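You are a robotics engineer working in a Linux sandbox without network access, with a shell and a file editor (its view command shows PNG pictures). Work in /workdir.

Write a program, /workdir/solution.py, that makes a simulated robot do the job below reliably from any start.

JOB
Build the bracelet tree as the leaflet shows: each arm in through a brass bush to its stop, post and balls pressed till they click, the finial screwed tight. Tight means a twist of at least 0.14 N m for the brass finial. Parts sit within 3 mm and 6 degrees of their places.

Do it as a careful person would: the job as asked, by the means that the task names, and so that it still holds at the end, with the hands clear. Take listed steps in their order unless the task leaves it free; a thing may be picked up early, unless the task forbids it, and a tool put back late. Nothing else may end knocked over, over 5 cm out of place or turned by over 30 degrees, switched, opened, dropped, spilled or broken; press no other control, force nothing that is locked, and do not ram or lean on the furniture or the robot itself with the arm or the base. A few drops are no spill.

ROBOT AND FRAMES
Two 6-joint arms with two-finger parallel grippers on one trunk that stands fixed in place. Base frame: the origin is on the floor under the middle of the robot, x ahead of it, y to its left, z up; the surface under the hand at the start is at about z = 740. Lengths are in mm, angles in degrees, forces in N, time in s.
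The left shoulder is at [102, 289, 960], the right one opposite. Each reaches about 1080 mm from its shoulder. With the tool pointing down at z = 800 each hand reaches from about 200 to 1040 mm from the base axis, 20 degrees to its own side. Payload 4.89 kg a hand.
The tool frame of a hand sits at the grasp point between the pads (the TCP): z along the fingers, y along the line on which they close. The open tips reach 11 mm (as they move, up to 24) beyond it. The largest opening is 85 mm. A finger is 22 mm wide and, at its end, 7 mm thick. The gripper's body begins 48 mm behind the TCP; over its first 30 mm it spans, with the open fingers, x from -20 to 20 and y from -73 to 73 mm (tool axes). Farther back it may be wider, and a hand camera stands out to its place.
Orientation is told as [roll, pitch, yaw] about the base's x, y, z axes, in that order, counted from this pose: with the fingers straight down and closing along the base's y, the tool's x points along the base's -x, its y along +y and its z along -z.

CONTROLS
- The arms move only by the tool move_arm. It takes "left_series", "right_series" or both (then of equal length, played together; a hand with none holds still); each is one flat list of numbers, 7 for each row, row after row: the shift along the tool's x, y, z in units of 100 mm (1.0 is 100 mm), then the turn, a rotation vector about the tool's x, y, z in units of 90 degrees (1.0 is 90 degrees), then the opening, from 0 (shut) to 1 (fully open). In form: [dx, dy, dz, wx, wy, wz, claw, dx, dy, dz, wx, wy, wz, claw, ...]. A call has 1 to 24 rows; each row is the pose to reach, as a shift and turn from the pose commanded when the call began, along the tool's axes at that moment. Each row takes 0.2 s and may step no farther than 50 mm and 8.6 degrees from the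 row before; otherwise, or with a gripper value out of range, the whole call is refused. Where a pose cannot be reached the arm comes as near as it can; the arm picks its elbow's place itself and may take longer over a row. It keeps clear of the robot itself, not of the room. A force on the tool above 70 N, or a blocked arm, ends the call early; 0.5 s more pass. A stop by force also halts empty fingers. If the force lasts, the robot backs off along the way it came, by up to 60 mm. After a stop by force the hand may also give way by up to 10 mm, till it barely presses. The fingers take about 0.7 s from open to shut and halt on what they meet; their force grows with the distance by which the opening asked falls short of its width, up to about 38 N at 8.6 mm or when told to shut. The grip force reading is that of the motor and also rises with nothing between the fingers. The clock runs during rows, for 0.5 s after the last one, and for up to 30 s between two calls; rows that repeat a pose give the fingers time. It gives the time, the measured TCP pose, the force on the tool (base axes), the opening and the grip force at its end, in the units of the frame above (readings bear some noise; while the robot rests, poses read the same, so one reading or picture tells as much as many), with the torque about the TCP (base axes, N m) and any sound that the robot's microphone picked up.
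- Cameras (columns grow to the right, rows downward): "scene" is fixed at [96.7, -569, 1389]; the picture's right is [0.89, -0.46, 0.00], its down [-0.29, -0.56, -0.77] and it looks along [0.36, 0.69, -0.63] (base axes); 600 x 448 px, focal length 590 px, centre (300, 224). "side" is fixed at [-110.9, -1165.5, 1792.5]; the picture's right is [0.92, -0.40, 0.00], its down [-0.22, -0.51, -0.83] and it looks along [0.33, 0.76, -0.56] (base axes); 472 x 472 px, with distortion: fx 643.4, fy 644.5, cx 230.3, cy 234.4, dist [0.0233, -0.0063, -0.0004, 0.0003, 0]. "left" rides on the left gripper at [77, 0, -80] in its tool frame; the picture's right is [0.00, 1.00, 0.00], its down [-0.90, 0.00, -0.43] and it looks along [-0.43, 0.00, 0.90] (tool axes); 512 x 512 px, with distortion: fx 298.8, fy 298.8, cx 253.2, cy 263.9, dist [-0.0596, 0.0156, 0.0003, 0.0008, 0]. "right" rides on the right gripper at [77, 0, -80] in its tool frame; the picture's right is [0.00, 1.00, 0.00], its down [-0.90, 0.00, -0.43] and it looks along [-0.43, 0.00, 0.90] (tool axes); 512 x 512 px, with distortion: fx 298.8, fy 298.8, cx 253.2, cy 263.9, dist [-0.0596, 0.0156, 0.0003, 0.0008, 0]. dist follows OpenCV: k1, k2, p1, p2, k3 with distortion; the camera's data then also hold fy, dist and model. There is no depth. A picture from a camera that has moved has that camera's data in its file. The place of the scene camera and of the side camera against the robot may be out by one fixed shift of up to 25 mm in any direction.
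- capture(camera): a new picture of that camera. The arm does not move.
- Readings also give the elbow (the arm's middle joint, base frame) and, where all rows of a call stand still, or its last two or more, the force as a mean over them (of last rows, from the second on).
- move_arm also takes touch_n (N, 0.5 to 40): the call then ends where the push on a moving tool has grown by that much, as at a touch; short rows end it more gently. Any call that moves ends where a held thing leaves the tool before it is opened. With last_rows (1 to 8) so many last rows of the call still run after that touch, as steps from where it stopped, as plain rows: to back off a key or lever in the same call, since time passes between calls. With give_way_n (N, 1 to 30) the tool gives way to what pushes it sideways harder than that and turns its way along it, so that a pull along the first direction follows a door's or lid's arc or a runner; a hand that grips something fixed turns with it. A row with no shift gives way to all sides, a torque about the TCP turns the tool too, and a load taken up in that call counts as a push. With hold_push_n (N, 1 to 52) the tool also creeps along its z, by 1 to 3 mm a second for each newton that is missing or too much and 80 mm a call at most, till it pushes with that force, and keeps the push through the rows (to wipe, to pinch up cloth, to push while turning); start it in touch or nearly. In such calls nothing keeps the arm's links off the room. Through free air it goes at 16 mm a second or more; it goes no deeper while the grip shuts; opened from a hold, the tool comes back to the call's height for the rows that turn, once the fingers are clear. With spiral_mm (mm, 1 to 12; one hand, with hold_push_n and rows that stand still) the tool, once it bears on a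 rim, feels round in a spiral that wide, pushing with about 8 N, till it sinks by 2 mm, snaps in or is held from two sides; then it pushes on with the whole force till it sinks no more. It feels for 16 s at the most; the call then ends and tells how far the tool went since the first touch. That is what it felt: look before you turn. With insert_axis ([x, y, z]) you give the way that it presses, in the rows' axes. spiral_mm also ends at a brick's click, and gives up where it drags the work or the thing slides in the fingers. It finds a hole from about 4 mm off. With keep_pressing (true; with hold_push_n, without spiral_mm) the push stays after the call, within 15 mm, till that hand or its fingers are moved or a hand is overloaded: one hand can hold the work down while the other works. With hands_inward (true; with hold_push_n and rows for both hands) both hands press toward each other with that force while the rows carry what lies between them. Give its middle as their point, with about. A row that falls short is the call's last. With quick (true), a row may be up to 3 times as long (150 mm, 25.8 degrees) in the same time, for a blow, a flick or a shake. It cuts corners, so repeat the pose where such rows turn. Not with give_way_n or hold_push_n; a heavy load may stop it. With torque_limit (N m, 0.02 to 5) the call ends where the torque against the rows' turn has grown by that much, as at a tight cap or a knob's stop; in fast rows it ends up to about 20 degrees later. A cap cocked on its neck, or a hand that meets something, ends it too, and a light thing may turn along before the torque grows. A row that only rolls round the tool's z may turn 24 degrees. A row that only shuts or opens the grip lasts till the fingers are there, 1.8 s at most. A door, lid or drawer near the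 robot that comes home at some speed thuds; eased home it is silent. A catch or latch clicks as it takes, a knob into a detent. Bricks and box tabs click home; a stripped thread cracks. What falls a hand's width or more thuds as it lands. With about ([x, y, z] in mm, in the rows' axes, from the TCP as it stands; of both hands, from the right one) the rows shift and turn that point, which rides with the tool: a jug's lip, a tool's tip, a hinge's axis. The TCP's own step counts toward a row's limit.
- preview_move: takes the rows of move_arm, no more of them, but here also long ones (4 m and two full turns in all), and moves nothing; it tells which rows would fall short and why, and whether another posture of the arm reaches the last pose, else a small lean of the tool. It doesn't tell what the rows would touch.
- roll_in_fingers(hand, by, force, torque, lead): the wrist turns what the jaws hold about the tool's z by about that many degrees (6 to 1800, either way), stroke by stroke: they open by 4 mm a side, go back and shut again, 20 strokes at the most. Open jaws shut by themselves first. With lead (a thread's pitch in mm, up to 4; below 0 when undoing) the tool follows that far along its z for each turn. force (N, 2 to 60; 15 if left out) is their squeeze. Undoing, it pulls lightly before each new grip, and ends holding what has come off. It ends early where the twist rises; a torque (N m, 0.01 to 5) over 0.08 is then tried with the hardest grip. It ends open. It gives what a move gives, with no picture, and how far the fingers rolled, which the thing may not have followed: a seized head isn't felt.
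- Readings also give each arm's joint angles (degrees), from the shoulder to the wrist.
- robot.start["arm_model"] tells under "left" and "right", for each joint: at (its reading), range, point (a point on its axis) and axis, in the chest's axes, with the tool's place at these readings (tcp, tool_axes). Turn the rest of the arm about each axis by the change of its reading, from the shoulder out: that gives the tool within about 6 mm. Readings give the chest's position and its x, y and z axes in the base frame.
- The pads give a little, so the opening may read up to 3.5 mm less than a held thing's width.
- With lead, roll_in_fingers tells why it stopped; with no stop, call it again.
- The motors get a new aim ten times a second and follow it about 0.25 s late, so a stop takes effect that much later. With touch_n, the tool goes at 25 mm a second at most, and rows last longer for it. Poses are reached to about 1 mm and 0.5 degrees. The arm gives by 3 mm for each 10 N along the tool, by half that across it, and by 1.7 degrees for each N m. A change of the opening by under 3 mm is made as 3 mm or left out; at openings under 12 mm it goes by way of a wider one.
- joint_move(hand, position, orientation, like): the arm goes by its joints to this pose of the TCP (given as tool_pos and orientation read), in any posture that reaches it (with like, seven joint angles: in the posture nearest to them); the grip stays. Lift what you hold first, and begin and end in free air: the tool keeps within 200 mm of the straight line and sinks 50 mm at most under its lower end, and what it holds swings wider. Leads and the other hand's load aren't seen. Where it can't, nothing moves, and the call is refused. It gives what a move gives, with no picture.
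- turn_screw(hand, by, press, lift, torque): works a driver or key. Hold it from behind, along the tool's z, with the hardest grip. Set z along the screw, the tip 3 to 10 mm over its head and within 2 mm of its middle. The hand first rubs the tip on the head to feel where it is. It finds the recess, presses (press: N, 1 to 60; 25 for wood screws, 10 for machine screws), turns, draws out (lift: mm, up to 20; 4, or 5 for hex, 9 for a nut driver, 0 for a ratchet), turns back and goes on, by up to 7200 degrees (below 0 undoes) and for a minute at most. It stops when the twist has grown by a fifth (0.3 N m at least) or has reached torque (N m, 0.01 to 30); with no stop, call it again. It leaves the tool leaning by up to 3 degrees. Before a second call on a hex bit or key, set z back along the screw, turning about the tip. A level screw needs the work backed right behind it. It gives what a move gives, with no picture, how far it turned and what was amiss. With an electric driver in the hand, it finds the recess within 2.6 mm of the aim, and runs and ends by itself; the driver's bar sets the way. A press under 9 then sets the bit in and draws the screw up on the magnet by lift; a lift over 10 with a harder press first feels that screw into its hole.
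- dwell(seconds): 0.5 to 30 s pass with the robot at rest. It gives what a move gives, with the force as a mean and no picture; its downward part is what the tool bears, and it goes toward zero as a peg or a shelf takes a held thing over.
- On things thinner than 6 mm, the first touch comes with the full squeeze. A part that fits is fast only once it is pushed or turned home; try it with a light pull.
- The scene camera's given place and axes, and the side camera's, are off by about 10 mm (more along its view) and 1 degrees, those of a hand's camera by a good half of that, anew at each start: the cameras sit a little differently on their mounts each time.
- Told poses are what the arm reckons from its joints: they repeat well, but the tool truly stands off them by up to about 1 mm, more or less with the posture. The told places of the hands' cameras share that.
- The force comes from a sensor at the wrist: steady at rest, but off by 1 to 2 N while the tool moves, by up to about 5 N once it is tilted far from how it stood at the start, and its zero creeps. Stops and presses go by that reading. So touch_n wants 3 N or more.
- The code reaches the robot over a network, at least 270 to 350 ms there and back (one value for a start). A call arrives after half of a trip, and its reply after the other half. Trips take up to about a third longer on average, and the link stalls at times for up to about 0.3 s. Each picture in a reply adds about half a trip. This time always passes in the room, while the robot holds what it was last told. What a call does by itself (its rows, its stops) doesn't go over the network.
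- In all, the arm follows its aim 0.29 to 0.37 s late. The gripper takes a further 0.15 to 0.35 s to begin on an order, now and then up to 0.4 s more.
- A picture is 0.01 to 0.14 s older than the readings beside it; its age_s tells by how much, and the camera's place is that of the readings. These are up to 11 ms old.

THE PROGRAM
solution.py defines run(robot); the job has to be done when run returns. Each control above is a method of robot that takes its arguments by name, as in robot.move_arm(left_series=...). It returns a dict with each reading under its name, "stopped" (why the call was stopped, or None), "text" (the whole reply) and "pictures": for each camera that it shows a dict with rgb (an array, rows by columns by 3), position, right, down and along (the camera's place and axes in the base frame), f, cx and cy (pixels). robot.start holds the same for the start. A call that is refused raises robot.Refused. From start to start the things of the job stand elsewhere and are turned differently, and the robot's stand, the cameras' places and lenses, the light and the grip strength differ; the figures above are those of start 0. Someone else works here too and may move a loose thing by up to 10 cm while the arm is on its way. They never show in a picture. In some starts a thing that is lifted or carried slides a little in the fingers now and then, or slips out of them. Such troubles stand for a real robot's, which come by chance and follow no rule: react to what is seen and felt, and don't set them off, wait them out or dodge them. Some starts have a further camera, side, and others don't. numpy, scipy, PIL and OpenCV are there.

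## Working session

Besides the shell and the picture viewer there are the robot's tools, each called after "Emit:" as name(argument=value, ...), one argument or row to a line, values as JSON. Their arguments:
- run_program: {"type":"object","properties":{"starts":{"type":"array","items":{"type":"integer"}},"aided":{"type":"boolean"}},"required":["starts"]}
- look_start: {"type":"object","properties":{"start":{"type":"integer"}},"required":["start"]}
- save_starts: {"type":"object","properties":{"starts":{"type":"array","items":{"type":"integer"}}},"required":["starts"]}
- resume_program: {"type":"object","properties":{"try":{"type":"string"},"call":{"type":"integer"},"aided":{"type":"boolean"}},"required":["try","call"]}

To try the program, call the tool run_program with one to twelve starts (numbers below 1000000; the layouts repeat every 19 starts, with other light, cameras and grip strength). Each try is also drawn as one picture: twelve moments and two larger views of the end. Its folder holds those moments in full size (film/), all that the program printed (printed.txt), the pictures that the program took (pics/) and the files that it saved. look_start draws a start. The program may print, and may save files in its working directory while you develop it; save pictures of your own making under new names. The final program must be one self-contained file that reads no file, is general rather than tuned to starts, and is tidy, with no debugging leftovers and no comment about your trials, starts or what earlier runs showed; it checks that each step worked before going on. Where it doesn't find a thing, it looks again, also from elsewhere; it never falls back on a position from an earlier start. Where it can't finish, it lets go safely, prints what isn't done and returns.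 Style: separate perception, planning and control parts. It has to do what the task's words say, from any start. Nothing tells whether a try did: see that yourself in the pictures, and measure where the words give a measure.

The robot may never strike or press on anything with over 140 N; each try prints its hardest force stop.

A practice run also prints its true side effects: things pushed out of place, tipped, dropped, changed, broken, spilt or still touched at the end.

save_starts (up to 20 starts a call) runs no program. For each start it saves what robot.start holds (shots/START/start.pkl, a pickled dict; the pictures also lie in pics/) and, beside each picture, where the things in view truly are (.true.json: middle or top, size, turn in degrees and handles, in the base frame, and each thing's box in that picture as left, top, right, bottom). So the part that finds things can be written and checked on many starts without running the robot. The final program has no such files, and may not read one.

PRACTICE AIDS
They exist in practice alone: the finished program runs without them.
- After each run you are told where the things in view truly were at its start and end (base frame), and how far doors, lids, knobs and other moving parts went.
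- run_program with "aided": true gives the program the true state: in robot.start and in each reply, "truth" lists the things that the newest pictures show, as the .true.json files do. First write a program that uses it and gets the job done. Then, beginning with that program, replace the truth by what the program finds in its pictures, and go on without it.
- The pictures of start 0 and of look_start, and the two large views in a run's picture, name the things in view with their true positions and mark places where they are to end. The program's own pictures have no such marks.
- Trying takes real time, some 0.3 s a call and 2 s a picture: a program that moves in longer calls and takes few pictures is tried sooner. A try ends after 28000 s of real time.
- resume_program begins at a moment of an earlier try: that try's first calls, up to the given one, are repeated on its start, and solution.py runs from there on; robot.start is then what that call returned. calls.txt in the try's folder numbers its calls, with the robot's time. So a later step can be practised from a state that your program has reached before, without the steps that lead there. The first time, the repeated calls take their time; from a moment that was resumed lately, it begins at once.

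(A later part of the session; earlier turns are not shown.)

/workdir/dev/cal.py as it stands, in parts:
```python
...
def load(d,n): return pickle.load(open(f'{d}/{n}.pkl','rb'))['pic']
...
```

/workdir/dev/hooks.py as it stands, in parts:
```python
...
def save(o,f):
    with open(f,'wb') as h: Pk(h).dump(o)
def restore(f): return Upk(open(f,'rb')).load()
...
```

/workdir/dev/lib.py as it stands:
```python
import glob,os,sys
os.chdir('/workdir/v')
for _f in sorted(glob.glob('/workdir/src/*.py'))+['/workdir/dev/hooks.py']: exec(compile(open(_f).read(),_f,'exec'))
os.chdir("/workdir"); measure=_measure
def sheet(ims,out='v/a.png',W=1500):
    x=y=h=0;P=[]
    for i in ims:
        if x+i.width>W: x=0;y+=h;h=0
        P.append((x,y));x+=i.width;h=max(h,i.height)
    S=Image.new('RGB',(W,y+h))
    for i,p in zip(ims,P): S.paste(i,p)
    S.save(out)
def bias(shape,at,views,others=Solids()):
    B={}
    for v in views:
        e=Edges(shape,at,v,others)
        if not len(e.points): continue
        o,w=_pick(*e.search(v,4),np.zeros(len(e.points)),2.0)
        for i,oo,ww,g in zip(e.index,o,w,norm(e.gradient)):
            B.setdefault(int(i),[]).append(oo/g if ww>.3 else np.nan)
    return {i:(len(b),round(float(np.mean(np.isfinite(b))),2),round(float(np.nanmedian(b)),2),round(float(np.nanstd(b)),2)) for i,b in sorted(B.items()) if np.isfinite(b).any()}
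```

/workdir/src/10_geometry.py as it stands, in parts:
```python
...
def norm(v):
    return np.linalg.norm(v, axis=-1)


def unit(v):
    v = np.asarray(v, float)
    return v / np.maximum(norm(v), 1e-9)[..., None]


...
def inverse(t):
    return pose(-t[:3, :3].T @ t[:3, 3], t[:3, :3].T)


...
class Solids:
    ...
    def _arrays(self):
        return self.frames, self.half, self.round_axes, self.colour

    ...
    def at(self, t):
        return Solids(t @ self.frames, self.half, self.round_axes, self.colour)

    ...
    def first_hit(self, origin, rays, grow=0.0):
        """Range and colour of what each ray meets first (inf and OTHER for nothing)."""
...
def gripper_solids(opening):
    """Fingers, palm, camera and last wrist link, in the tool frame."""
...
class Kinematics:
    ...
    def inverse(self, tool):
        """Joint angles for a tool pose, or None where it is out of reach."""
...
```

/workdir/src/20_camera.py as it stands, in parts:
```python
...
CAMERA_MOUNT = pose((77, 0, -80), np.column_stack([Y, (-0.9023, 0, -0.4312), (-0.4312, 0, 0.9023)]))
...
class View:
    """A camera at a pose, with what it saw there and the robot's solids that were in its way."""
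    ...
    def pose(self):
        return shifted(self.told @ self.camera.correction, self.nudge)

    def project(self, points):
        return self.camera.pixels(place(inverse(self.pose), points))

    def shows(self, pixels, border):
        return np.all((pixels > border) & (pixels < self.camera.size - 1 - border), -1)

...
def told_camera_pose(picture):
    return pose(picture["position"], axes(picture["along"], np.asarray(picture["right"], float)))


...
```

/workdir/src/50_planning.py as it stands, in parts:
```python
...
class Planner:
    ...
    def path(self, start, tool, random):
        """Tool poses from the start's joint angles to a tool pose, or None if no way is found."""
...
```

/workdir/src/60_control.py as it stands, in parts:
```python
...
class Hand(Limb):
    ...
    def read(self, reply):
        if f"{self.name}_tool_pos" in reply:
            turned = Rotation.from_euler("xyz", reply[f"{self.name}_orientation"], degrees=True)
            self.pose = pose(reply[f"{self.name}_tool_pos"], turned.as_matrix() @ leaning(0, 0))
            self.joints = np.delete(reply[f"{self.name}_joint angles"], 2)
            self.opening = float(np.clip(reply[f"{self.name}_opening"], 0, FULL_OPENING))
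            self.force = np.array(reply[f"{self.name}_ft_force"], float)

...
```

Emit:
run_program(
  starts=[0,7,9,16,17,18,1005,1015],
  aided=true,
)

```text
start 0: the program ran to its end; ended at 160 s after 104 calls; force stops 0; side effects: none; picture: runs/025_start0/film.png
truly, at the start (base frame, mm): weighted tree foot middle [568.0, 107.0, 755.0], turned 10.0 degrees; square collar middle [387.0, 165.0, 748.0], turned -68.0 degrees; cross arm middle [381.0, 460.0, 765.0], turned -94.0 degrees; cross arm middle [378.0, 418.0, 765.0], turned -94.0 degrees; cross arm middle [375.0, 377.0, 765.0], turned -94.0 degrees; cross arm middle [372.0, 336.0, 765.0], turned -94.0 degrees; cross arm middle [369.0, 293.0, 765.0], turned -94.0 degrees; tree post middle [355.0, -37.0, 755.0], turned -93.0 degrees; end ball middle [259.0, -121.0, 758.0], turned -99.0 degrees; end ball middle [249.0, -180.0, 758.0], turned -99.0 degrees; end ball middle [323.0, -131.0, 758.0], turned -99.0 degrees; end ball middle [313.0, -191.0, 758.0], turned -99.0 degrees; end ball middle [387.0, -142.0, 758.0], turned -99.0 degrees; brass finial middle [377.0, -201.0, 765.0], turned -99.0 degrees; arm rest board middle [381.0, 377.0, 752.0], turned -94.0 degrees; leaflet middle [767.0, 174.0, 873.0], turned -90.0 degrees
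truly, at the end (base frame, mm): weighted tree foot middle [568.0, 107.0, 755.0], turned 10.0 degrees; square collar middle [387.0, 165.0, 748.0], turned -68.0 degrees; cross arm middle [381.0, 460.0, 765.0], turned -94.0 degrees; cross arm middle [378.0, 418.0, 765.0], turned -94.0 degrees; cross arm middle [375.0, 377.0, 765.0], turned -94.0 degrees; cross arm middle [372.0, 336.0, 765.0], turned -94.0 degrees; cross arm middle [369.0, 293.0, 765.0], turned -94.0 degrees; tree post middle [355.0, -37.0, 755.0], turned -93.0 degrees; end ball middle [259.0, -121.0, 758.0], turned -99.0 degrees; end ball middle [249.0, -180.0, 758.0], turned -99.0 degrees; end ball middle [323.0, -131.0, 758.0], turned -99.0 degrees; end ball middle [313.0, -191.0, 758.0], turned -99.0 degrees; end ball middle [387.0, -142.0, 758.0], turned -99.0 degrees; brass finial middle [377.0, -201.0, 765.0], turned -99.0 degrees; arm rest board middle [381.0, 377.0, 752.0], turned -94.0 degrees; leaflet middle [767.0, 174.0, 873.0], turned -90.0 degrees
calls 104 sim 159.5 real 213 cpu 24

start 7: the program ran to its end; ended at 159 s after 102 calls; force stops 0; side effects: none; picture: runs/025_start7/film.png
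truly, at the start (base frame, mm): weighted tree foot middle [328.0, 72.0, 755.0], turned -57.0 degrees; square collar middle [488.0, 117.0, 748.0], turned 39.0 degrees; cross arm middle [417.0, 401.0, 765.0], turned -97.0 degrees; cross arm middle [412.0, 360.0, 765.0], turned -97.0 degrees; cross arm middle [407.0, 318.0, 765.0], turned -97.0 degrees; cross arm middle [402.0, 278.0, 765.0], turned -97.0 degrees; cross arm middle [397.0, 235.0, 765.0], turned -97.0 degrees; tree post middle [363.0, -99.0, 755.0], turned -94.0 degrees; end ball middle [421.0, -198.0, 758.0], turned -96.0 degrees; end ball middle [415.0, -257.0, 758.0], turned -96.0 degrees; end ball middle [486.0, -204.0, 758.0], turned -96.0 degrees; end ball middle [480.0, -264.0, 758.0], turned -96.0 degrees; end ball middle [550.0, -210.0, 758.0], turned -96.0 degrees; brass finial middle [544.0, -270.0, 765.0], turned -96.0 degrees; leaflet middle [738.0, 118.0, 873.0], turned -97.0 degrees; knob board middle [483.0, -234.0, 747.0], turned -96.0 degrees
truly, at the end (base frame, mm): weighted tree foot middle [328.0, 72.0, 755.0], turned -57.0 degrees; square collar middle [488.0, 117.0, 748.0], turned 39.0 degrees; cross arm middle [417.0, 401.0, 765.0], turned -97.0 degrees; cross arm middle [412.0, 360.0, 765.0], turned -97.0 degrees; cross arm middle [407.0, 318.0, 765.0], turned -97.0 degrees; cross arm middle [402.0, 278.0, 765.0], turned -97.0 degrees; cross arm middle [397.0, 235.0, 765.0], turned -97.0 degrees; tree post middle [363.0, -99.0, 755.0], turned -94.0 degrees; end ball middle [421.0, -198.0, 758.0], turned -96.0 degrees; end ball middle [415.0, -257.0, 758.0], turned -96.0 degrees; end ball middle [486.0, -204.0, 758.0], turned -96.0 degrees; end ball middle [480.0, -264.0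, 758.0], turned -96.0 degrees; end ball middle [550.0, -210.0, 758.0], turned -96.0 degrees; brass finial middle [544.0, -270.0, 765.0], turned -96.0 degrees; arm rest board middle [413.0, 318.0, 752.0], turned -97.0 degrees; leaflet middle [738.0, 118.0, 873.0], turned -97.0 degrees
calls 102 sim 157.8 real 209 cpu 22

start 9: the program ran to its end; ended at 147 s after 98 calls; force stops 0; side effects: none; picture: runs/025_start9/film.png
truly, at the start (base frame, mm): weighted tree foot middle [459.0, 75.0, 755.0], turned 156.0 degrees; square collar middle [267.0, -11.0, 748.0], turned 79.0 degrees; cross arm middle [412.0, 449.0, 765.0], turned -87.0 degrees; cross arm middle [414.0, 407.0, 765.0], turned -87.0 degrees; cross arm middle [417.0, 365.0, 765.0], turned -87.0 degrees; cross arm middle [419.0, 324.0, 765.0], turned -87.0 degrees; cross arm middle [421.0, 281.0, 765.0], turned -87.0 degrees; tree post middle [434.0, -93.0, 755.0], turned -92.0 degrees; end ball middle [312.0, -195.0, 758.0], turned -97.0 degrees; end ball middle [304.0, -255.0, 758.0], turned -97.0 degrees; end ball middle [376.0, -203.0, 758.0], turned -97.0 degrees; end ball middle [369.0, -262.0, 758.0], turned -97.0 degrees; end ball middle [441.0, -211.0, 758.0], turned -97.0 degrees; brass finial middle [433.0, -270.0, 765.0], turned -97.0 degrees; knob board middle [372.0, -233.0, 747.0], turned -97.0 degrees; arm rest board middle [423.0, 366.0, 752.0], turned -87.0 degrees
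truly, at the end (base frame, mm): weighted tree foot middle [459.0, 75.0, 755.0], turned 156.0 degrees; square collar middle [267.0, -11.0, 748.0], turned 79.0 degrees; cross arm middle [412.0, 449.0, 765.0], turned -87.0 degrees; cross arm middle [414.0, 407.0, 765.0], turned -87.0 degrees; cross arm middle [417.0, 365.0, 765.0], turned -87.0 degrees; cross arm middle [419.0, 324.0, 765.0], turned -87.0 degrees; cross arm middle [421.0, 281.0, 765.0], turned -87.0 degrees; tree post middle [434.0, -93.0, 755.0], turned -92.0 degrees; end ball middle [312.0, -195.0, 758.0], turned -97.0 degrees; end ball middle [304.0, -255.0, 758.0], turned -97.0 degrees; end ball middle [376.0, -203.0, 758.0], turned -97.0 degrees; end ball middle [369.0, -262.0, 758.0], turned -97.0 degrees; end ball middle [441.0, -211.0, 758.0], turned -97.0 degrees; brass finial middle [433.0, -270.0, 765.0], turned -97.0 degrees; leaflet middle [758.0, 43.0, 873.0], turned -86.0 degrees; knob board middle [372.0, -233.0, 747.0], turned -97.0 degrees
calls 98 sim 146.8 real 204 cpu 24

start 16: the program ran to its end; ended at 163 s after 104 calls; force stops 0; side effects: none; picture: runs/025_start16/film.png
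truly, at the start (base frame, mm): weighted tree foot middle [430.0, 131.0, 755.0], turned 12.0 degrees; square collar middle [270.0, 170.0, 748.0], turned -70.0 degrees; cross arm middle [364.0, 471.0, 765.0], turned -70.0 degrees; cross arm middle [378.0, 432.0, 765.0], turned -70.0 degrees; cross arm middle [393.0, 392.0, 765.0], turned -70.0 degrees; cross arm middle [407.0, 354.0, 765.0], turned -70.0 degrees; cross arm middle [421.0, 313.0, 765.0], turned -70.0 degrees; tree post middle [449.0, -82.0, 755.0], turned -74.0 degrees; end ball middle [235.0, -212.0, 758.0], turned -92.0 degrees; end ball middle [233.0, -272.0, 758.0], turned -92.0 degrees; end ball middle [300.0, -214.0, 758.0], turned -92.0 degrees; end ball middle [298.0, -274.0, 758.0], turned -92.0 degrees; end ball middle [365.0, -217.0, 758.0], turned -92.0 degrees; brass finial middle [363.0, -277.0, 765.0], turned -92.0 degrees; arm rest board middle [398.0, 395.0, 752.0], turned -70.0 degrees; leaflet middle [753.0, 149.0, 873.0], turned -92.0 degrees
truly, at the end (base frame, mm): weighted tree foot middle [430.0, 131.0, 755.0], turned 12.0 degrees; square collar middle [270.0, 170.0, 748.0], turned -70.0 degrees; cross arm middle [364.0, 471.0, 765.0], turned -70.0 degrees; cross arm middle [378.0, 432.0, 765.0], turned -70.0 degrees; cross arm middle [393.0, 392.0, 765.0], turned -70.0 degrees; cross arm middle [407.0, 354.0, 765.0], turned -70.0 degrees; cross arm middle [421.0, 313.0, 765.0], turned -70.0 degrees; tree post middle [449.0, -82.0, 755.0], turned -74.0 degrees; end ball middle [235.0, -212.0, 758.0], turned -92.0 degrees; end ball middle [233.0, -272.0, 758.0], turned -92.0 degrees; end ball middle [300.0, -214.0, 758.0], turned -92.0 degrees; end ball middle [298.0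, -274.0, 758.0], turned -92.0 degrees; end ball middle [365.0, -217.0, 758.0], turned -92.0 degrees; brass finial middle [363.0, -277.0, 765.0], turned -92.0 degrees; arm rest board middle [398.0, 395.0, 752.0], turned -70.0 degrees; leaflet middle [753.0, 149.0, 873.0], turned -92.0 degrees
calls 104 sim 161.9 real 210 cpu 21

start 17: the program ran to its end; ended at 152 s after 100 calls; force stops 0; side effects: none; picture: runs/025_start17/film.png
truly, at the start (base frame, mm): weighted tree foot middle [445.0, 28.0, 755.0], turned 152.0 degrees; square collar middle [474.0, 171.0, 748.0], turned 96.0 degrees; cross arm middle [347.0, 409.0, 765.0], turned -88.0 degrees; cross arm middle [348.0, 367.0, 765.0], turned -88.0 degrees; cross arm middle [350.0, 325.0, 765.0], turned -88.0 degrees; cross arm middle [351.0, 284.0, 765.0], turned -88.0 degrees; cross arm middle [352.0, 241.0, 765.0], turned -88.0 degrees; tree post middle [383.0, -159.0, 755.0], turned -104.0 degrees; end ball middle [381.0, -274.0, 758.0], turned -104.0 degrees; end ball middle [366.0, -332.0, 758.0], turned -104.0 degrees; end ball middle [444.0, -289.0, 758.0], turned -104.0 degrees; end ball middle [429.0, -348.0, 758.0], turned -104.0 degrees; end ball middle [507.0, -305.0, 758.0], turned -104.0 degrees; brass finial middle [492.0, -364.0, 765.0], turned -104.0 degrees; arm rest board middle [356.0, 325.0, 752.0], turned -88.0 degrees; leaflet middle [674.0, -36.0, 873.0], turned -93.0 degrees
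truly, at the end (base frame, mm): weighted tree foot middle [445.0, 28.0, 755.0], turned 152.0 degrees; square collar middle [474.0, 171.0, 748.0], turned 96.0 degrees; cross arm middle [347.0, 409.0, 765.0], turned -88.0 degrees; cross arm middle [348.0, 367.0, 765.0], turned -88.0 degrees; cross arm middle [350.0, 325.0, 765.0], turned -88.0 degrees; cross arm middle [351.0, 284.0, 765.0], turned -88.0 degrees; cross arm middle [352.0, 241.0, 765.0], turned -88.0 degrees; tree post middle [383.0, -159.0, 755.0], turned -104.0 degrees; end ball middle [381.0, -274.0, 758.0], turned -104.0 degrees; end ball middle [366.0, -332.0, 758.0], turned -104.0 degrees; end ball middle [444.0, -289.0, 758.0], turned -104.0 degrees; end ball middle [429.0, -348.0, 758.0], turned -104.0 degrees; end ball middle [507.0, -305.0, 758.0], turned -104.0 degrees; brass finial middle [492.0, -364.0, 765.0], turned -104.0 degrees; leaflet middle [674.0, -36.0, 873.0], turned -93.0 degrees; arm rest board middle [356.0, 325.0, 752.0], turned -88.0 degrees
calls 100 sim 151.2 real 205 cpu 22

start 18: the program ran to its end; ended at 143 s after 96 calls; force stops 0; side effects: none; picture: runs/025_start18/film.png
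truly, at the start (base frame, mm): weighted tree foot middle [339.0, 12.0, 755.0], turned -90.0 degrees; square collar middle [364.0, 162.0, 748.0], turned -48.0 degrees; cross arm middle [404.0, 420.0, 765.0], turned -98.0 degrees; cross arm middle [398.0, 378.0, 765.0], turned -98.0 degrees; cross arm middle [391.0, 337.0, 765.0], turned -98.0 degrees; cross arm middle [386.0, 297.0, 765.0], turned -98.0 degrees; cross arm middle [379.0, 254.0, 765.0], turned -98.0 degrees; tree post middle [396.0, -118.0, 755.0], turned -92.0 degrees; end ball middle [247.0, -219.0, 758.0], turned -79.0 degrees; end ball middle [259.0, -278.0, 758.0], turned -79.0 degrees; end ball middle [311.0, -206.0, 758.0], turned -79.0 degrees; end ball middle [323.0, -265.0, 758.0], turned -79.0 degrees; end ball middle [375.0, -194.0, 758.0], turned -79.0 degrees; brass finial middle [386.0, -253.0, 765.0], turned -79.0 degrees; leaflet middle [735.0, -30.0, 873.0], turned -93.0 degrees; salt lamp middle [574.0, -511.0, 835.0], turned -90.0 degrees
truly, at the end (base frame, mm): weighted tree foot middle [339.0, 12.0, 755.0], turned -90.0 degrees; square collar middle [364.0, 162.0, 748.0], turned -48.0 degrees; cross arm middle [404.0, 420.0, 765.0], turned -98.0 degrees; cross arm middle [398.0, 378.0, 765.0], turned -98.0 degrees; cross arm middle [391.0, 337.0, 765.0], turned -98.0 degrees; cross arm middle [386.0, 297.0, 765.0], turned -98.0 degrees; cross arm middle [379.0, 254.0, 765.0], turned -98.0 degrees; tree post middle [396.0, -118.0, 755.0], turned -92.0 degrees; end ball middle [247.0, -219.0, 758.0], turned -79.0 degrees; end ball middle [259.0, -278.0, 758.0], turned -79.0 degrees; end ball middle [311.0, -206.0, 758.0], turned -79.0 degrees; end ball middle [323.0, -265.0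, 758.0], turned -79.0 degrees; end ball middle [375.0, -194.0, 758.0], turned -79.0 degrees; brass finial middle [386.0, -253.0, 765.0], turned -79.0 degrees; leaflet middle [735.0, -30.0, 873.0], turned -93.0 degrees; arm rest board middle [398.0, 337.0, 752.0], turned -98.0 degrees
calls 96 sim 142.5 real 198 cpu 22

start 1005: the program ran to its end; ended at 160 s after 102 calls; force stops 0; side effects: none; picture: runs/025_start1005/film.png
truly, at the start (base frame, mm): weighted tree foot middle [445.0, 28.0, 755.0], turned 152.0 degrees; square collar middle [474.0, 171.0, 748.0], turned 96.0 degrees; cross arm middle [347.0, 409.0, 765.0], turned -88.0 degrees; cross arm middle [348.0, 367.0, 765.0], turned -88.0 degrees; cross arm middle [350.0, 325.0, 765.0], turned -88.0 degrees; cross arm middle [351.0, 284.0, 765.0], turned -88.0 degrees; cross arm middle [352.0, 241.0, 765.0], turned -88.0 degrees; tree post middle [383.0, -159.0, 755.0], turned -104.0 degrees; end ball middle [381.0, -274.0, 758.0], turned -104.0 degrees; end ball middle [366.0, -332.0, 758.0], turned -104.0 degrees; end ball middle [444.0, -289.0, 758.0], turned -104.0 degrees; end ball middle [429.0, -348.0, 758.0], turned -104.0 degrees; end ball middle [507.0, -305.0, 758.0], turned -104.0 degrees; brass finial middle [492.0, -364.0, 765.0], turned -104.0 degrees; leaflet middle [674.0, -36.0, 873.0], turned -93.0 degrees; knob board middle [436.0, -319.0, 747.0], turned -104.0 degrees
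truly, at the end (base frame, mm): weighted tree foot middle [445.0, 28.0, 755.0], turned 152.0 degrees; square collar middle [474.0, 171.0, 748.0], turned 96.0 degrees; cross arm middle [347.0, 409.0, 765.0], turned -88.0 degrees; cross arm middle [348.0, 367.0, 765.0], turned -88.0 degrees; cross arm middle [350.0, 325.0, 765.0], turned -88.0 degrees; cross arm middle [351.0, 284.0, 765.0], turned -88.0 degrees; cross arm middle [352.0, 241.0, 765.0], turned -88.0 degrees; tree post middle [383.0, -159.0, 755.0], turned -104.0 degrees; end ball middle [381.0, -274.0, 758.0], turned -104.0 degrees; end ball middle [366.0, -332.0, 758.0], turned -104.0 degrees; end ball middle [444.0, -289.0, 758.0], turned -104.0 degrees; end ball middle [429.0, -348.0, 758.0], turned -104.0 degrees; end ball middle [507.0, -305.0, 758.0], turned -104.0 degrees; brass finial middle [492.0, -364.0, 765.0], turned -104.0 degrees; leaflet middle [674.0, -36.0, 873.0], turned -93.0 degrees; arm rest board middle [356.0, 325.0, 752.0], turned -88.0 degrees
calls 102 sim 159.8 real 207 cpu 25

start 1015: the program ran to its end; ended at 166 s after 106 calls; force stops 0; side effects: none; picture: runs/025_start1015/film.png
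truly, at the start (base frame, mm): weighted tree foot middle [454.0, -10.0, 755.0], turned 11.0 degrees; square collar middle [313.0, -364.0, 748.0], turned 110.0 degrees; cross arm middle [494.0, 301.0, 765.0], turned -84.0 degrees; cross arm middle [498.0, 259.0, 765.0], turned -84.0 degrees; cross arm middle [502.0, 217.0, 765.0], turned -84.0 degrees; cross arm middle [506.0, 177.0, 765.0], turned -84.0 degrees; cross arm middle [510.0, 133.0, 765.0], turned -84.0 degrees; tree post middle [426.0, -164.0, 755.0], turned -82.0 degrees; end ball middle [401.0, -311.0, 758.0], turned -68.0 degrees; end ball middle [424.0, -366.0, 758.0], turned -68.0 degrees; end ball middle [462.0, -286.0, 758.0], turned -68.0 degrees; end ball middle [484.0, -342.0, 758.0], turned -68.0 degrees; end ball middle [522.0, -262.0, 758.0], turned -68.0 degrees; brass finial middle [545.0, -317.0, 765.0], turned -68.0 degrees; leaflet middle [762.0, 100.0, 873.0], turned -94.0 degrees; knob board middle [473.0, -314.0, 747.0], turned -68.0 degrees
truly, at the end (base frame, mm): weighted tree foot middle [454.0, -10.0, 755.0], turned 11.0 degrees; square collar middle [313.0, -364.0, 748.0], turned 110.0 degrees; cross arm middle [494.0, 301.0, 765.0], turned -84.0 degrees; cross arm middle [498.0, 259.0, 765.0], turned -84.0 degrees; cross arm middle [502.0, 217.0, 765.0], turned -84.0 degrees; cross arm middle [506.0, 177.0, 765.0], turned -84.0 degrees; cross arm middle [510.0, 133.0, 765.0], turned -84.0 degrees; tree post middle [426.0, -164.0, 755.0], turned -82.0 degrees; end ball middle [401.0, -311.0, 758.0], turned -68.0 degrees; end ball middle [424.0, -366.0, 758.0], turned -68.0 degrees; end ball middle [462.0, -286.0, 758.0], turned -68.0 degrees; end ball middle [484.0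, -342.0, 758.0], turned -68.0 degrees; end ball middle [522.0, -262.0, 758.0], turned -68.0 degrees; brass finial middle [545.0, -317.0, 765.0], turned -68.0 degrees; arm rest board middle [508.0, 218.0, 752.0], turned -84.0 degrees; leaflet middle [762.0, 100.0, 873.0], turned -94.0 degrees
calls 106 sim 165.5 real 223 cpu 24
```

```bash
cd /workdir && cat dev/drop.py; ls runs/019_start0 | head -40; cat runs/019_*/printed.txt | cut -c1-200 | head -70; python3 - <<'EOF'
import json,glob
for j in glob.glob('/workdir/shots/0/pics/*scene.true.json'):
    d=json.load(open(j)); d=d['things'] if isinstance(d,dict) else d
    for t in d:
        if 'board' in t['name'] or 'finial' in t['name']: print(t)
EOF
```

```text
import pickle, time, sys, os, traceback
from PIL import Image, ImageDraw
np.set_printoptions(precision=2,suppress=True,linewidth=200)
G=globals(); ST=dict(n=0,t=0,truth=[],fit=0)
LOG=open('log.txt','w')
_p=print
def log(*a): _p(f"[{ST['n']} {ST['t']:.0f}s]",*a,file=LOG,flush=True)
class Pk(pickle.Pickler):
    def persistent_id(s,o):
        if isinstance(o,Shape): return ('g',o.name.upper())
        if isinstance(o,type) and G.get(o.__name__) is o and o.__module__==Solids.__module__: return ('g',o.__name__)
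        if o is ST.get('robot'): return ('robot',)
class Upk(pickle.Unpickler):
    def persistent_load(s,p): return ST.get('robot') if p[0]=='robot' else G[p[1]]
def save(o,f):
    with open(f,'wb') as h: Pk(h).dump(o)
def restore(f): return Upk(open(f,'rb')).load()
_call=Link.call
def call(self,control,**a):
    r=_call(self,control,**a); ST['n']+=1; ST['t']=r.get('time',ST['t'])
    if control=='capture':
        T=r.get('truth') or []
        ST['truth']=T['things'] if isinstance(T,dict) else T
    elif control=='preview_move':
        if 'short' in r['text']: log('PREVIEW',r['text'])
    else:
        who=[h for h in self.hands if h.name+'_series' in a or a.get('hand')==h.name]
        log('   ',control if control!='move_arm' else 'mv',{k:(len(v)//7 if 'series' in k else v) for k,v in a.items()},*[f"{h.position} F{h.force} o{h.opening:.1f} q{h.joints.round()}" for h in who],(r.get('stopped') or '').replace('; the commanded pose is now the measured one',''),r.get('heard') or '',r['text'][-300:] if control=='roll_in_fingers' and 0 else '')
    return r
Link.call=call
BBOX={'foot':(0,0,-15),'post':(0,0,123),'collar':(0,0,8),'arm':(0,0,-5.8),'ball':(0,0,-1),'finial':(0,0,17)}
def terr(shape,at):
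    c=place(at,BBOX[shape.name]); T=[t for t in ST['truth'] if t['name'].split()[-1]==shape.name or t['name'].split()[0]==shape.name]
    if not T: return ''
    t=min(T,key=lambda t:norm(c-t['centre'])); return f"err {c-t['centre']} yaw {t.get('yaw')} tilt {t.get('tilt')}"
def overlay(view,s,p,others,size=420):
    e=Edges(s,p,view,others); px=e.pixels
    lo,hi=(np.maximum(px.min(0)-25,0).astype(int),np.minimum(px.max(0)+25,view.camera.size).astype(int)) if len(px) else (np.array([0,0]),view.camera.size)
    k=min(6,size/max(hi-lo))
    im=Image.fromarray(view.rgb[lo[1]:hi[1],lo[0]:hi[0]]).resize(tuple(((hi-lo)*k).astype(int)),Image.BICUBIC); d=ImageDraw.Draw(im)
    if len(px):
        o,w=_pick(*e.search(view,2),np.zeros(len(px)),1.2)
        for q,ww in zip((px+.5-lo)*k,w): d.ellipse([q[0]-1,q[1]-1,q[0]+1,q[1]+1],fill=(0,255,255) if ww>.3 else (255,0,255))
    return im.rotate(180)
_measure=measure
def measure(subjects,views,slack=0.01):
    F=_measure(subjects,views,slack); ST['fit']+=1
    name=f"fit_{ST['n']:04d}_{ST['fit']:03d}_{'_'.join(s.shape.name for s in subjects)}"
    for s,f in zip(subjects,F):
        d=inverse(s.pose@s.hinge)@f.pose@s.hinge
        log('FIT',name[4:12],s.shape.name,f"s{f.support:.2f} n{f.count} moved {(f.pose@s.hinge)[:3,3]-(s.pose@s.hinge)[:3,3]} turn {rotation_vector(d[:3,:3])}",terr(s.shape,f.pose))
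    save((subjects,views,F,slack),name+'.pkl')
    return F
_attempt=Assembly.attempt
def run(robot):
    ST['robot']=robot; t0=time.time(); done=0
    if os.path.exists('/workdir/resume.txt'):
        assembly,done,n=restore(open('/workdir/resume.txt').read().strip()); ST['n']=n
        for h in assembly.hands: h.read(robot.start)
    else: assembly=Assembly(robot)
    stop=int(open('/workdir/stop.txt').read()) if os.path.exists('/workdir/stop.txt') else 99
    def pr(*a): log(*a); _p(f"[{ST['n']}]",*a)
    G['print']=pr
    steps=assembly.steps()
    try:
        for k in range(done,min(len(steps),stop)):
            log('STEP',k,steps[k][0]); save((assembly,k,ST['n']),f"ck_{k:02d}_{ST['n']}.pkl")
            assembly.attempt(steps[k][1])
        save((assembly,k+1,ST['n']),f"ck_{k+1:02d}_{ST['n']}.pkl")
    except Setback as e:
        pr('FAILED at',k,steps[k][0]); log(traceback.format_exc()); save((assembly,k,ST['n']),f"fail_{k:02d}_{ST['n']}.pkl")
    except Exception:
        pr(traceback.format_exc()); save((assembly,k,ST['n']),f"fail_{k:02d}_{ST['n']}.pkl")
    _p('calls',ST['n'],'sim',ST['t'],'real',round(time.time()-t0),'cpu',round(time.process_time()))
def tr(name):
    return [(t['centre'],t.get('yaw'),t.get('tilt')) for t in ST['truth'] if name in t['name'] and 'rest' not in t['name']]
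def run(robot):
    ST['robot']=robot
    A=Assembly(robot); steps=A.steps()
    for k in (0,1): A.attempt(steps[k][1])
    save((A,2,ST['n']),f"ck_02_{ST['n']}.pkl")
    W=A.world
    for i,(shape,mode) in enumerate([(BALL,0),(BALL,0),(BALL,1),(BALL,1),(BALL,2),(FINIAL,np.random.randint(2)),(ARM,0),(ARM,1),(ARM,2),(COLLAR,1)]):
        try:
            hand=A.take(shape,[A.ball_hand] if shape is BALL else [A.arm_hand] if shape is ARM else A.hands)
            part=hand.load
            if mode:
                way=(A.foot.position-hand.position)*(1,1,0)*0.3*mode+Z*50*mode
                A.motion.travel(hand,shifted(hand.pose,way))
            p=part.position; hand.load=None; part.attach(None); W.parts.remove(part)
            hand.set_opening(85); A.link.call('dwell',seconds=3)
            r=A.link.call('capture',camera='scene')
            v=hand.look(); T1=tr(shape.name)
            A.link.call('capture',camera='scene'); T2=tr(shape.name)
            T=T1+[t for t in T2 if t not in T1]
            T=[t for t in T if all(norm(np.array(t[0])-place(q.pose,BBOX[shape.name]))>5 for q in W.loose(shape))]
            _p(shape.name,'from',p.round(),'->',T)
            Image.fromarray(v.rgb).save(f'drop_{i}.png')
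        except Setback as e:
            _p(shape.name,e); A.recover()
    for h in A.hands: A.motion.park(h)
calls.txt
ck_02_104.pkl
drop_0.png
drop_1.png
drop_2.png
drop_3.png
drop_4.png
drop_5.png
drop_6.png
drop_7.png
drop_8.png
drop_9.png
film
film.png
fit_0108_001_ball.pkl
fit_0127_002_ball.pkl
fit_0145_003_ball.pkl
fit_0167_004_ball.pkl
fit_0184_005_ball.pkl
fit_0206_006_finial.pkl
fit_0227_007_arm.pkl
fit_0245_008_arm.pkl
fit_0265_009_arm.pkl
fit_0286_010_collar.pkl
log.txt
pics
printed.txt
solution.py
ball from [ 387. -142.  831.] -> [([369.0, -69.0, 750.0], 112.0, 152)]
ball from [ 324. -131.  831.] -> [([334.0, -202.0, 759.0], 153.0, 137), ([369.0, -69.0, 750.0], 112.0, 152)]
ball from [350. -52. 881.] -> [([381.0, -93.0, 750.0], 25.0, 120), ([334.0, -202.0, 759.0], 153.0, 138), ([369.0, -69.0, 750.0], 112.0, 152)]
ball from [ 388. -101.  881.] -> [([376.0, -91.0, 750.0], 75.0, 120), ([337.0, -199.0, 758.0], 155.0, 152), ([874.0, -56.0, 750.0], 9.0, 120), ([367.0, -67.0, 750.0], 113.0, 152)]
ball from [435.  -5. 931.] -> [([376.0, -91.0, 750.0], 75.0, 120), ([564.0, 532.0, 750.0], -79.0, 0), ([337.0, -199.0, 758.0], 155.0, 152), ([874.0, -56.0, 750.0], 9.0, 120), ([367.0, -67.0, 750.0], 1
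finial from [ 379. -201.  824.] -> [([377.0, -202.0, 765.0], -78.0, 0)]
arm from [378. 293. 840.] -> [([371.0, 294.0, 765.0], -94.0, 90)]
arm from [447. 265. 889.] -> [([440.0, 274.0, 774.0], 80.0, 92), ([371.0, 294.0, 765.0], -94.0, 90)]
arm from [517. 247. 939.] -> [([509.0, 242.0, 749.0], -103.0, 92), ([440.0, 274.0, 774.0], 81.0, 91), ([371.0, 294.0, 765.0], -94.0, 90)]
collar from [440. 150. 864.] -> [([427.0, 147.0, 748.0], -67.0, 0)]
ball from [ 255. -218.  831.] -> [([286.0, -195.0, 758.0], 77.0, 0)]
ball from [ 318. -230.  831.] -> [([286.0, -195.0, 758.0], 77.0, 0), ([356.0, -279.0, 759.0], -171.0, 97)]
ball from [ 361. -161.  882.] -> [([286.0, -195.0, 758.0], 77.0, 0), ([356.0, -279.0, 759.0], -171.0, 97), ([325.0, -179.0, 750.0], -59.0, 120)]
ball from [ 262. -182.  881.] -> [([286.0, -196.0, 758.0], 80.0, 0), ([280.0, -173.0, 750.0], -137.0, 120), ([356.0, -279.0, 759.0], -171.0, 97), ([325.0, -179.0, 750.0], -59.0, 120)]
ball from [309. -98. 932.] -> [([286.0, -196.0, 758.0], 80.0, 0), ([280.0, -173.0, 750.0], -137.0, 120), ([356.0, -279.0, 759.0], -171.0, 97), ([184.0, 33.0, 752.0], 157.0, 82), ([325.0, -179.0, 750.0
finial from [ 355. -203.  871.] -> [([378.0, -165.0, 750.0], -166.0, 122)]
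arm the arm can't be grasped where it lies
arm the arm can't be grasped where it lies
arm the arm can't be grasped where it lies
collar from [482.  -4. 865.] -> [([484.0, -14.0, 748.0], -109.0, 0)]
ball from [ 420. -197.  831.] -> [([454.0, -138.0, 750.0], -30.0, 180)]
ball from [ 485. -204.  831.] -> [([454.0, -138.0, 750.0], -30.0, 180), ([477.0, -194.0, 758.0], 73.0, 152)]
ball from [ 386. -158.  881.] -> [([454.0, -138.0, 750.0], -30.0, 180), ([360.0, -140.0, 750.0], -13.0, 152), ([477.0, -194.0, 758.0], 73.0, 152)]
ball from [ 484. -129.  881.] -> [([443.0, -136.0, 750.0], -45.0, 120), ([360.0, -140.0, 750.0], -13.0, 152), ([477.0, -194.0, 758.0], 73.0, 152), ([479.0, -146.0, 750.0], 60.0, 152)]
ball from [383. -65. 931.] -> [([443.0, -136.0, 750.0], -45.0, 120), ([360.0, -140.0, 750.0], -13.0, 152), ([477.0, -194.0, 758.0], 73.0, 152), ([198.0, -85.0, 750.0], -39.0, 180), ([479.0, -146.0, 75
finial from [ 547. -270.  820.] -> [([544.0, -269.0, 765.0], -106.0, 0)]
arm from [402. 235. 838.] -> [([396.0, 236.0, 765.0], -97.0, 90)]
arm from [394. 212. 890.] -> [([382.0, 153.0, 749.0], 79.0, 92), ([396.0, 234.0, 765.0], -97.0, 90)]
arm from [382. 166. 938.] -> [([363.0, 180.0, 749.0], -110.0, 92), ([380.0, 143.0, 749.0], -53.0, 92), ([396.0, 233.0, 765.0], -97.0, 90)]
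collar from [438. 101. 864.] -> [([445.0, 106.0, 748.0], 36.0, 0)]
ball from [ 441. -212.  831.] -> [([440.0, -210.0, 758.0], -116.0, 0)]
ball from [ 376. -201.  832.] -> [([375.0, -203.0, 758.0], -83.0, 0), ([440.0, -210.0, 758.0], -116.0, 0)]
ball from [ 352. -113.  882.] -> [([357.0, -365.0, 750.0], 177.0, 152), ([377.0, -203.0, 758.0], -82.0, 0), ([440.0, -210.0, 758.0], -116.0, 0)]
ball from [ 393. -160.  881.] -> [([357.0, -365.0, 750.0], 177.0, 152), ([377.0, -203.0, 758.0], -82.0, 0), ([429.0, -169.0, 752.0], -77.0, 94), ([440.0, -210.0, 758.0], -116.0, 0)]
ball from [392. -54. 930.] -> [([357.0, -365.0, 750.0], 177.0, 152), ([312.0, 302.0, 750.0], -25.0, 152), ([377.0, -203.0, 758.0], -82.0, 0), ([429.0, -169.0, 752.0], -77.0, 94), ([440.0, -210.0, 758.
finial from [ 441. -166.  873.] -> [([425.0, -161.0, 757.0], 171.0, 0)]
arm from [426. 283. 839.] -> [([420.0, 281.0, 765.0], -87.0, 90)]
arm from [445. 249. 889.] -> [([459.0, 178.0, 749.0], 110.0, 92), ([420.0, 281.0, 765.0], -87.0, 90)]
arm from [465. 192. 939.] -> [([469.0, 244.0, 753.0], 87.0, 95), ([465.0, 162.0, 749.0], -74.0, 92), ([419.0, 281.0, 765.0], -87.0, 90)]
collar from [321.  16. 864.] -> []
{'name': 'brass finial', 'centre': [377.0, -201.0, 765.0], 'size': [28.0, 27.0, 34.0], 'yaw': -99.0, 'tilt': 0, 'foot_top_z': [748.0, 782.0], 'box': [364, 380, 387, 406]}
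{'name': 'arm rest board', 'centre': [381.0, 377.0, 752.0], 'size': [220.0, 140.0, 25.0], 'yaw': -94.0, 'tilt': 0, 'foot_top_z': [740.0, 765.0], 'box': [165, 129, 267, 211]}
```

```bash
cd /workdir && ls runs/019_start0/pics | tail -8; cat > /tmp/t.py <<'EOF'
exec(open('/workdir/dev/lib.py').read())
import json,re,ast
D=[]
for st in (0,15,7,9):
    r=f'runs/019_start{st}'
    lines=[l for l in open(r+'/printed.txt') if l.startswith('ball from')]
    balls=ast.literal_eval(lines[-1].split('->')[1])
    a,k,n=restore(glob.glob(r+'/ck_02*')[0])
    for f in sorted(glob.glob(r+'/pics/*_right.png')+glob.glob(r+'/pics/*_left.png'))[-60:]:
        j=json.load(open(f[:-4]+'.json')); 
        if 'position' not in j: continue
        num=int(os.path.basename(f).split('_')[0])
        D.append((st,num,f,j,balls,a.hands[0 if 'left' in f else 1].camera))
    print(st,[d[1] for d in D if d[0]==st][-22:])
ims=[];T=[]
for st in (0,15,7,9):
    L=[d for d in D if d[0]==st]; L.sort(key=lambda d:d[1]); L=L[-11:] if st!=15 else L[-5:]
    for _,num,f,j,balls,cam in L:
        rgb=np.array(Image.open(f).convert('RGB')); cam.gains=np.ones(3,np.float32)
        v=View(cam,told_camera_pose(j),gripper_solids(85).at(told_camera_pose(j)@inverse(CAMERA_MOUNT)),rgb)
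        for c,yaw,tilt in balls:
            c=np.array(c); p=v.project(c); dist=norm(c-v.pose[:3,3])
            if v.shows(p,25) and dist<330 and v.robot.first_hit(v.pose[:3,3],unit(c-v.pose[:3,3])[None],10)[0][0]>dist:
                p=p.astype(int); w=int(20*300/dist)
                im=Image.fromarray(rgb).crop((p[0]-w,p[1]-w,p[0]+w,p[1]+w)).resize((150,150),Image.BICUBIC); ImageDraw.Draw(im).text((2,2),f"{st} t{tilt} d{dist:.0f}",fill=(255,255,0)); ims.append(im); T.append((v,c,tilt))
save(T,'/workdir/v/holes.pkl'); sheet(ims[:60]); print(len(ims))
EOF
python3 /tmp/t.py
```

```text
323_left.json
323_left.png
340_scene.json
340_scene.png
341_left.json
341_left.png
342_scene.json
342_scene.png
0 [123, 126, 132, 148, 153, 168, 173, 192, 197, 210, 215, 234, 239, 252, 261, 275, 280, 296, 301, 316, 323, 341]
15 [83, 87, 96, 99, 103, 106, 112, 118, 125, 143, 148, 162, 167, 185, 190, 209, 214, 230, 242, 260, 274, 291]
7 [118, 124, 131, 147, 152, 164, 169, 187, 192, 209, 214, 229, 234, 248, 255, 270, 275, 293, 298, 314, 321, 337]
9 [130, 134, 141, 157, 162, 177, 182, 198, 203, 218, 223, 238, 243, 258, 265, 281, 286, 301, 306, 323, 332, 348]
27
```

View /workdir/v/a.png

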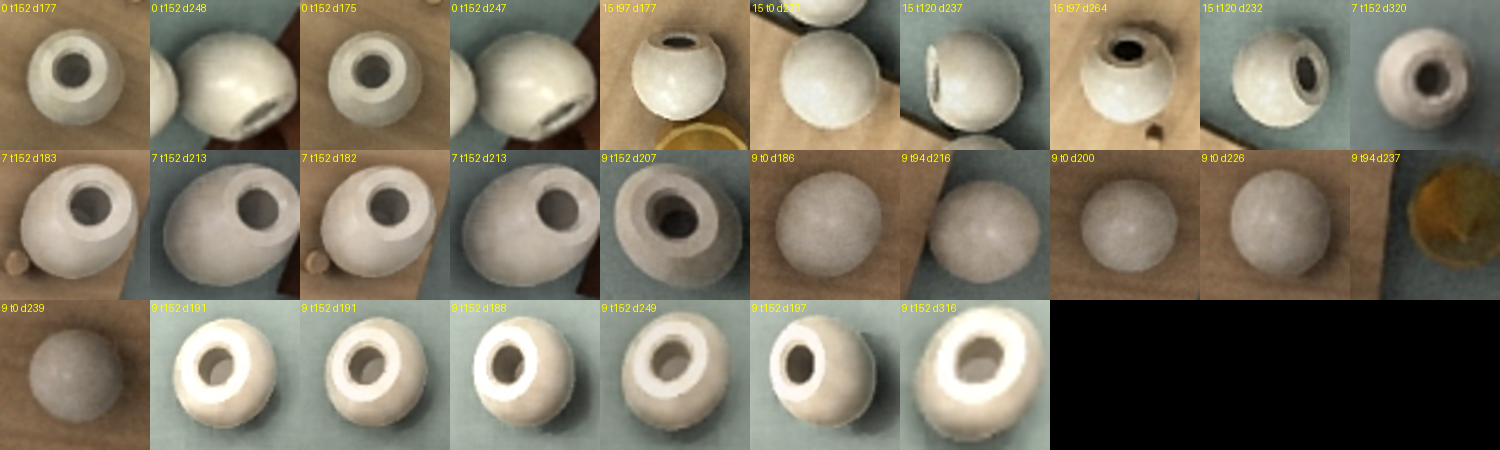

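```bash
cd /workdir && cat > dev/export.py <<'EOF'
exec(open('/workdir/dev/lib.py').read())
os.makedirs('lay',exist_ok=True)
for st in range(19):
    f=sorted(glob.glob(f'runs/02[145]_start{st}/ck_02*'))[-1]; a,k,n=restore(f)
    pickle.dump(dict(room=a.world.room._arrays(),parts=[(p.shape.name,p.pose) for p in a.world.parts],leaflet=a.sight.leaflet,centre=a.sight.centre,low=a.sight.room.low,high=a.sight.room.high,hands=[h.pose for h in a.hands]),open(f'lay/{st}.pkl','wb'))
    print(st,f,len(a.world.parts),a.sight.centre.round(),a.sight.leaflet[:3,3].round(),a.sight.room.high)
EOF
python3 dev/export.py; python3 - <<'EOF'
import json,glob
for j in glob.glob('/workdir/shots/7/pics/*.true.json'):
    d=json.load(open(j)); d=d['things'] if isinstance(d,dict) else d
    for t in d:
        if 'knob board' in t['name']: print(t)
EOF
cp -r src src_024
```

```text
0 runs/025_start0/ck_02_104.pkl 14 [569. 107. 770.] [745. 175. 874.] [900. 745.]
1 runs/024_start1/ck_02_100.pkl 14 [637. 401. 770.] [899. 267. 874.] [1100.  950.]
2 runs/021_start2/ck_02_98.pkl 14 [485.  16. 769.] [700. 125. 874.] [900. 645.]
3 runs/021_start3/ck_02_96.pkl 14 [464.  60. 771.] [688.  87. 874.] [900. 650.]
4 runs/021_start4/ck_02_100.pkl 14 [540.  -2. 770.] [767.  89. 874.] [945. 600.]
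5 runs/024_start5/ck_02_104.pkl 14 [337. 193. 770.] [703.  72. 874.] [1035.  745.]
6 runs/021_start6/ck_02_100.pkl 14 [524.  68. 770.] [749.   8. 874.] [900. 695.]
7 runs/025_start7/ck_02_102.pkl 14 [328.  72. 768.] [717. 121. 874.] [895. 645.]
8 runs/021_start8/ck_02_100.pkl 14 [454. -10. 769.] [741. 102. 874.] [900. 595.]
9 runs/025_start9/ck_02_98.pkl 14 [459.  76. 771.] [735.  46. 874.] [895. 645.]
10 runs/024_start10/ck_02_108.pkl 14 [528. 211. 769.] [716. 136. 874.] [896.84 750.  ]
11 runs/021_start11/ck_02_115.pkl 14 [480.  48. 769.] [715. 147. 874.] [895. 650.]
12 runs/021_start12/ck_02_102.pkl 14 [496. -55. 770.] [ 768. -140.  874.] [945. 550.]
13 runs/021_start13/ck_02_100.pkl 14 [514.  39. 768.] [728. -37. 874.] [895. 645.]
14 runs/021_start14/ck_02_98.pkl 14 [485.  43. 769.] [716. 140. 874.] [895. 645.]
15 runs/024_start15/ck_02_98.pkl 14 [321.  29. 770.] [708. -61. 874.] [900. 645.]
16 runs/025_start16/ck_02_104.pkl 14 [429. 131. 770.] [730. 150. 874.] [895. 695.]
17 runs/025_start17/ck_02_100.pkl 14 [445.  28. 770.] [652. -35. 874.] [895. 645.]
18 runs/025_start18/ck_02_96.pkl 14 [340.  11. 769.] [713. -29. 874.] [900. 645.]
{'name': 'knob board', 'centre': [483.0, -234.0, 747.0], 'size': [120.0, 200.0, 14.0], 'yaw': -96.0, 'tilt': 0, 'foot_top_z': [740.0, 754.0], 'box': [318, 311, 439, 417]}
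{'name': 'knob board', 'centre': [483.0, -234.0, 747.0], 'size': [120.0, 200.0, 14.0], 'yaw': -96.0, 'tilt': 0, 'foot_top_z': [740.0, 754.0], 'box': [377, 275, 483, 361]}
{'name': 'knob board', 'centre': [483.0, -234.0, 747.0], 'size': [120.0, 200.0, 14.0], 'yaw': -96.0, 'tilt': 0, 'foot_top_z': [740.0, 754.0], 'box': [98, -5, 236, 178]}
{'name': 'knob board', 'centre': [483.0, -234.0, 747.0], 'size': [120.0, 200.0, 14.0], 'yaw': -96.0, 'tilt': 0, 'foot_top_z': [740.0, 754.0]}
```

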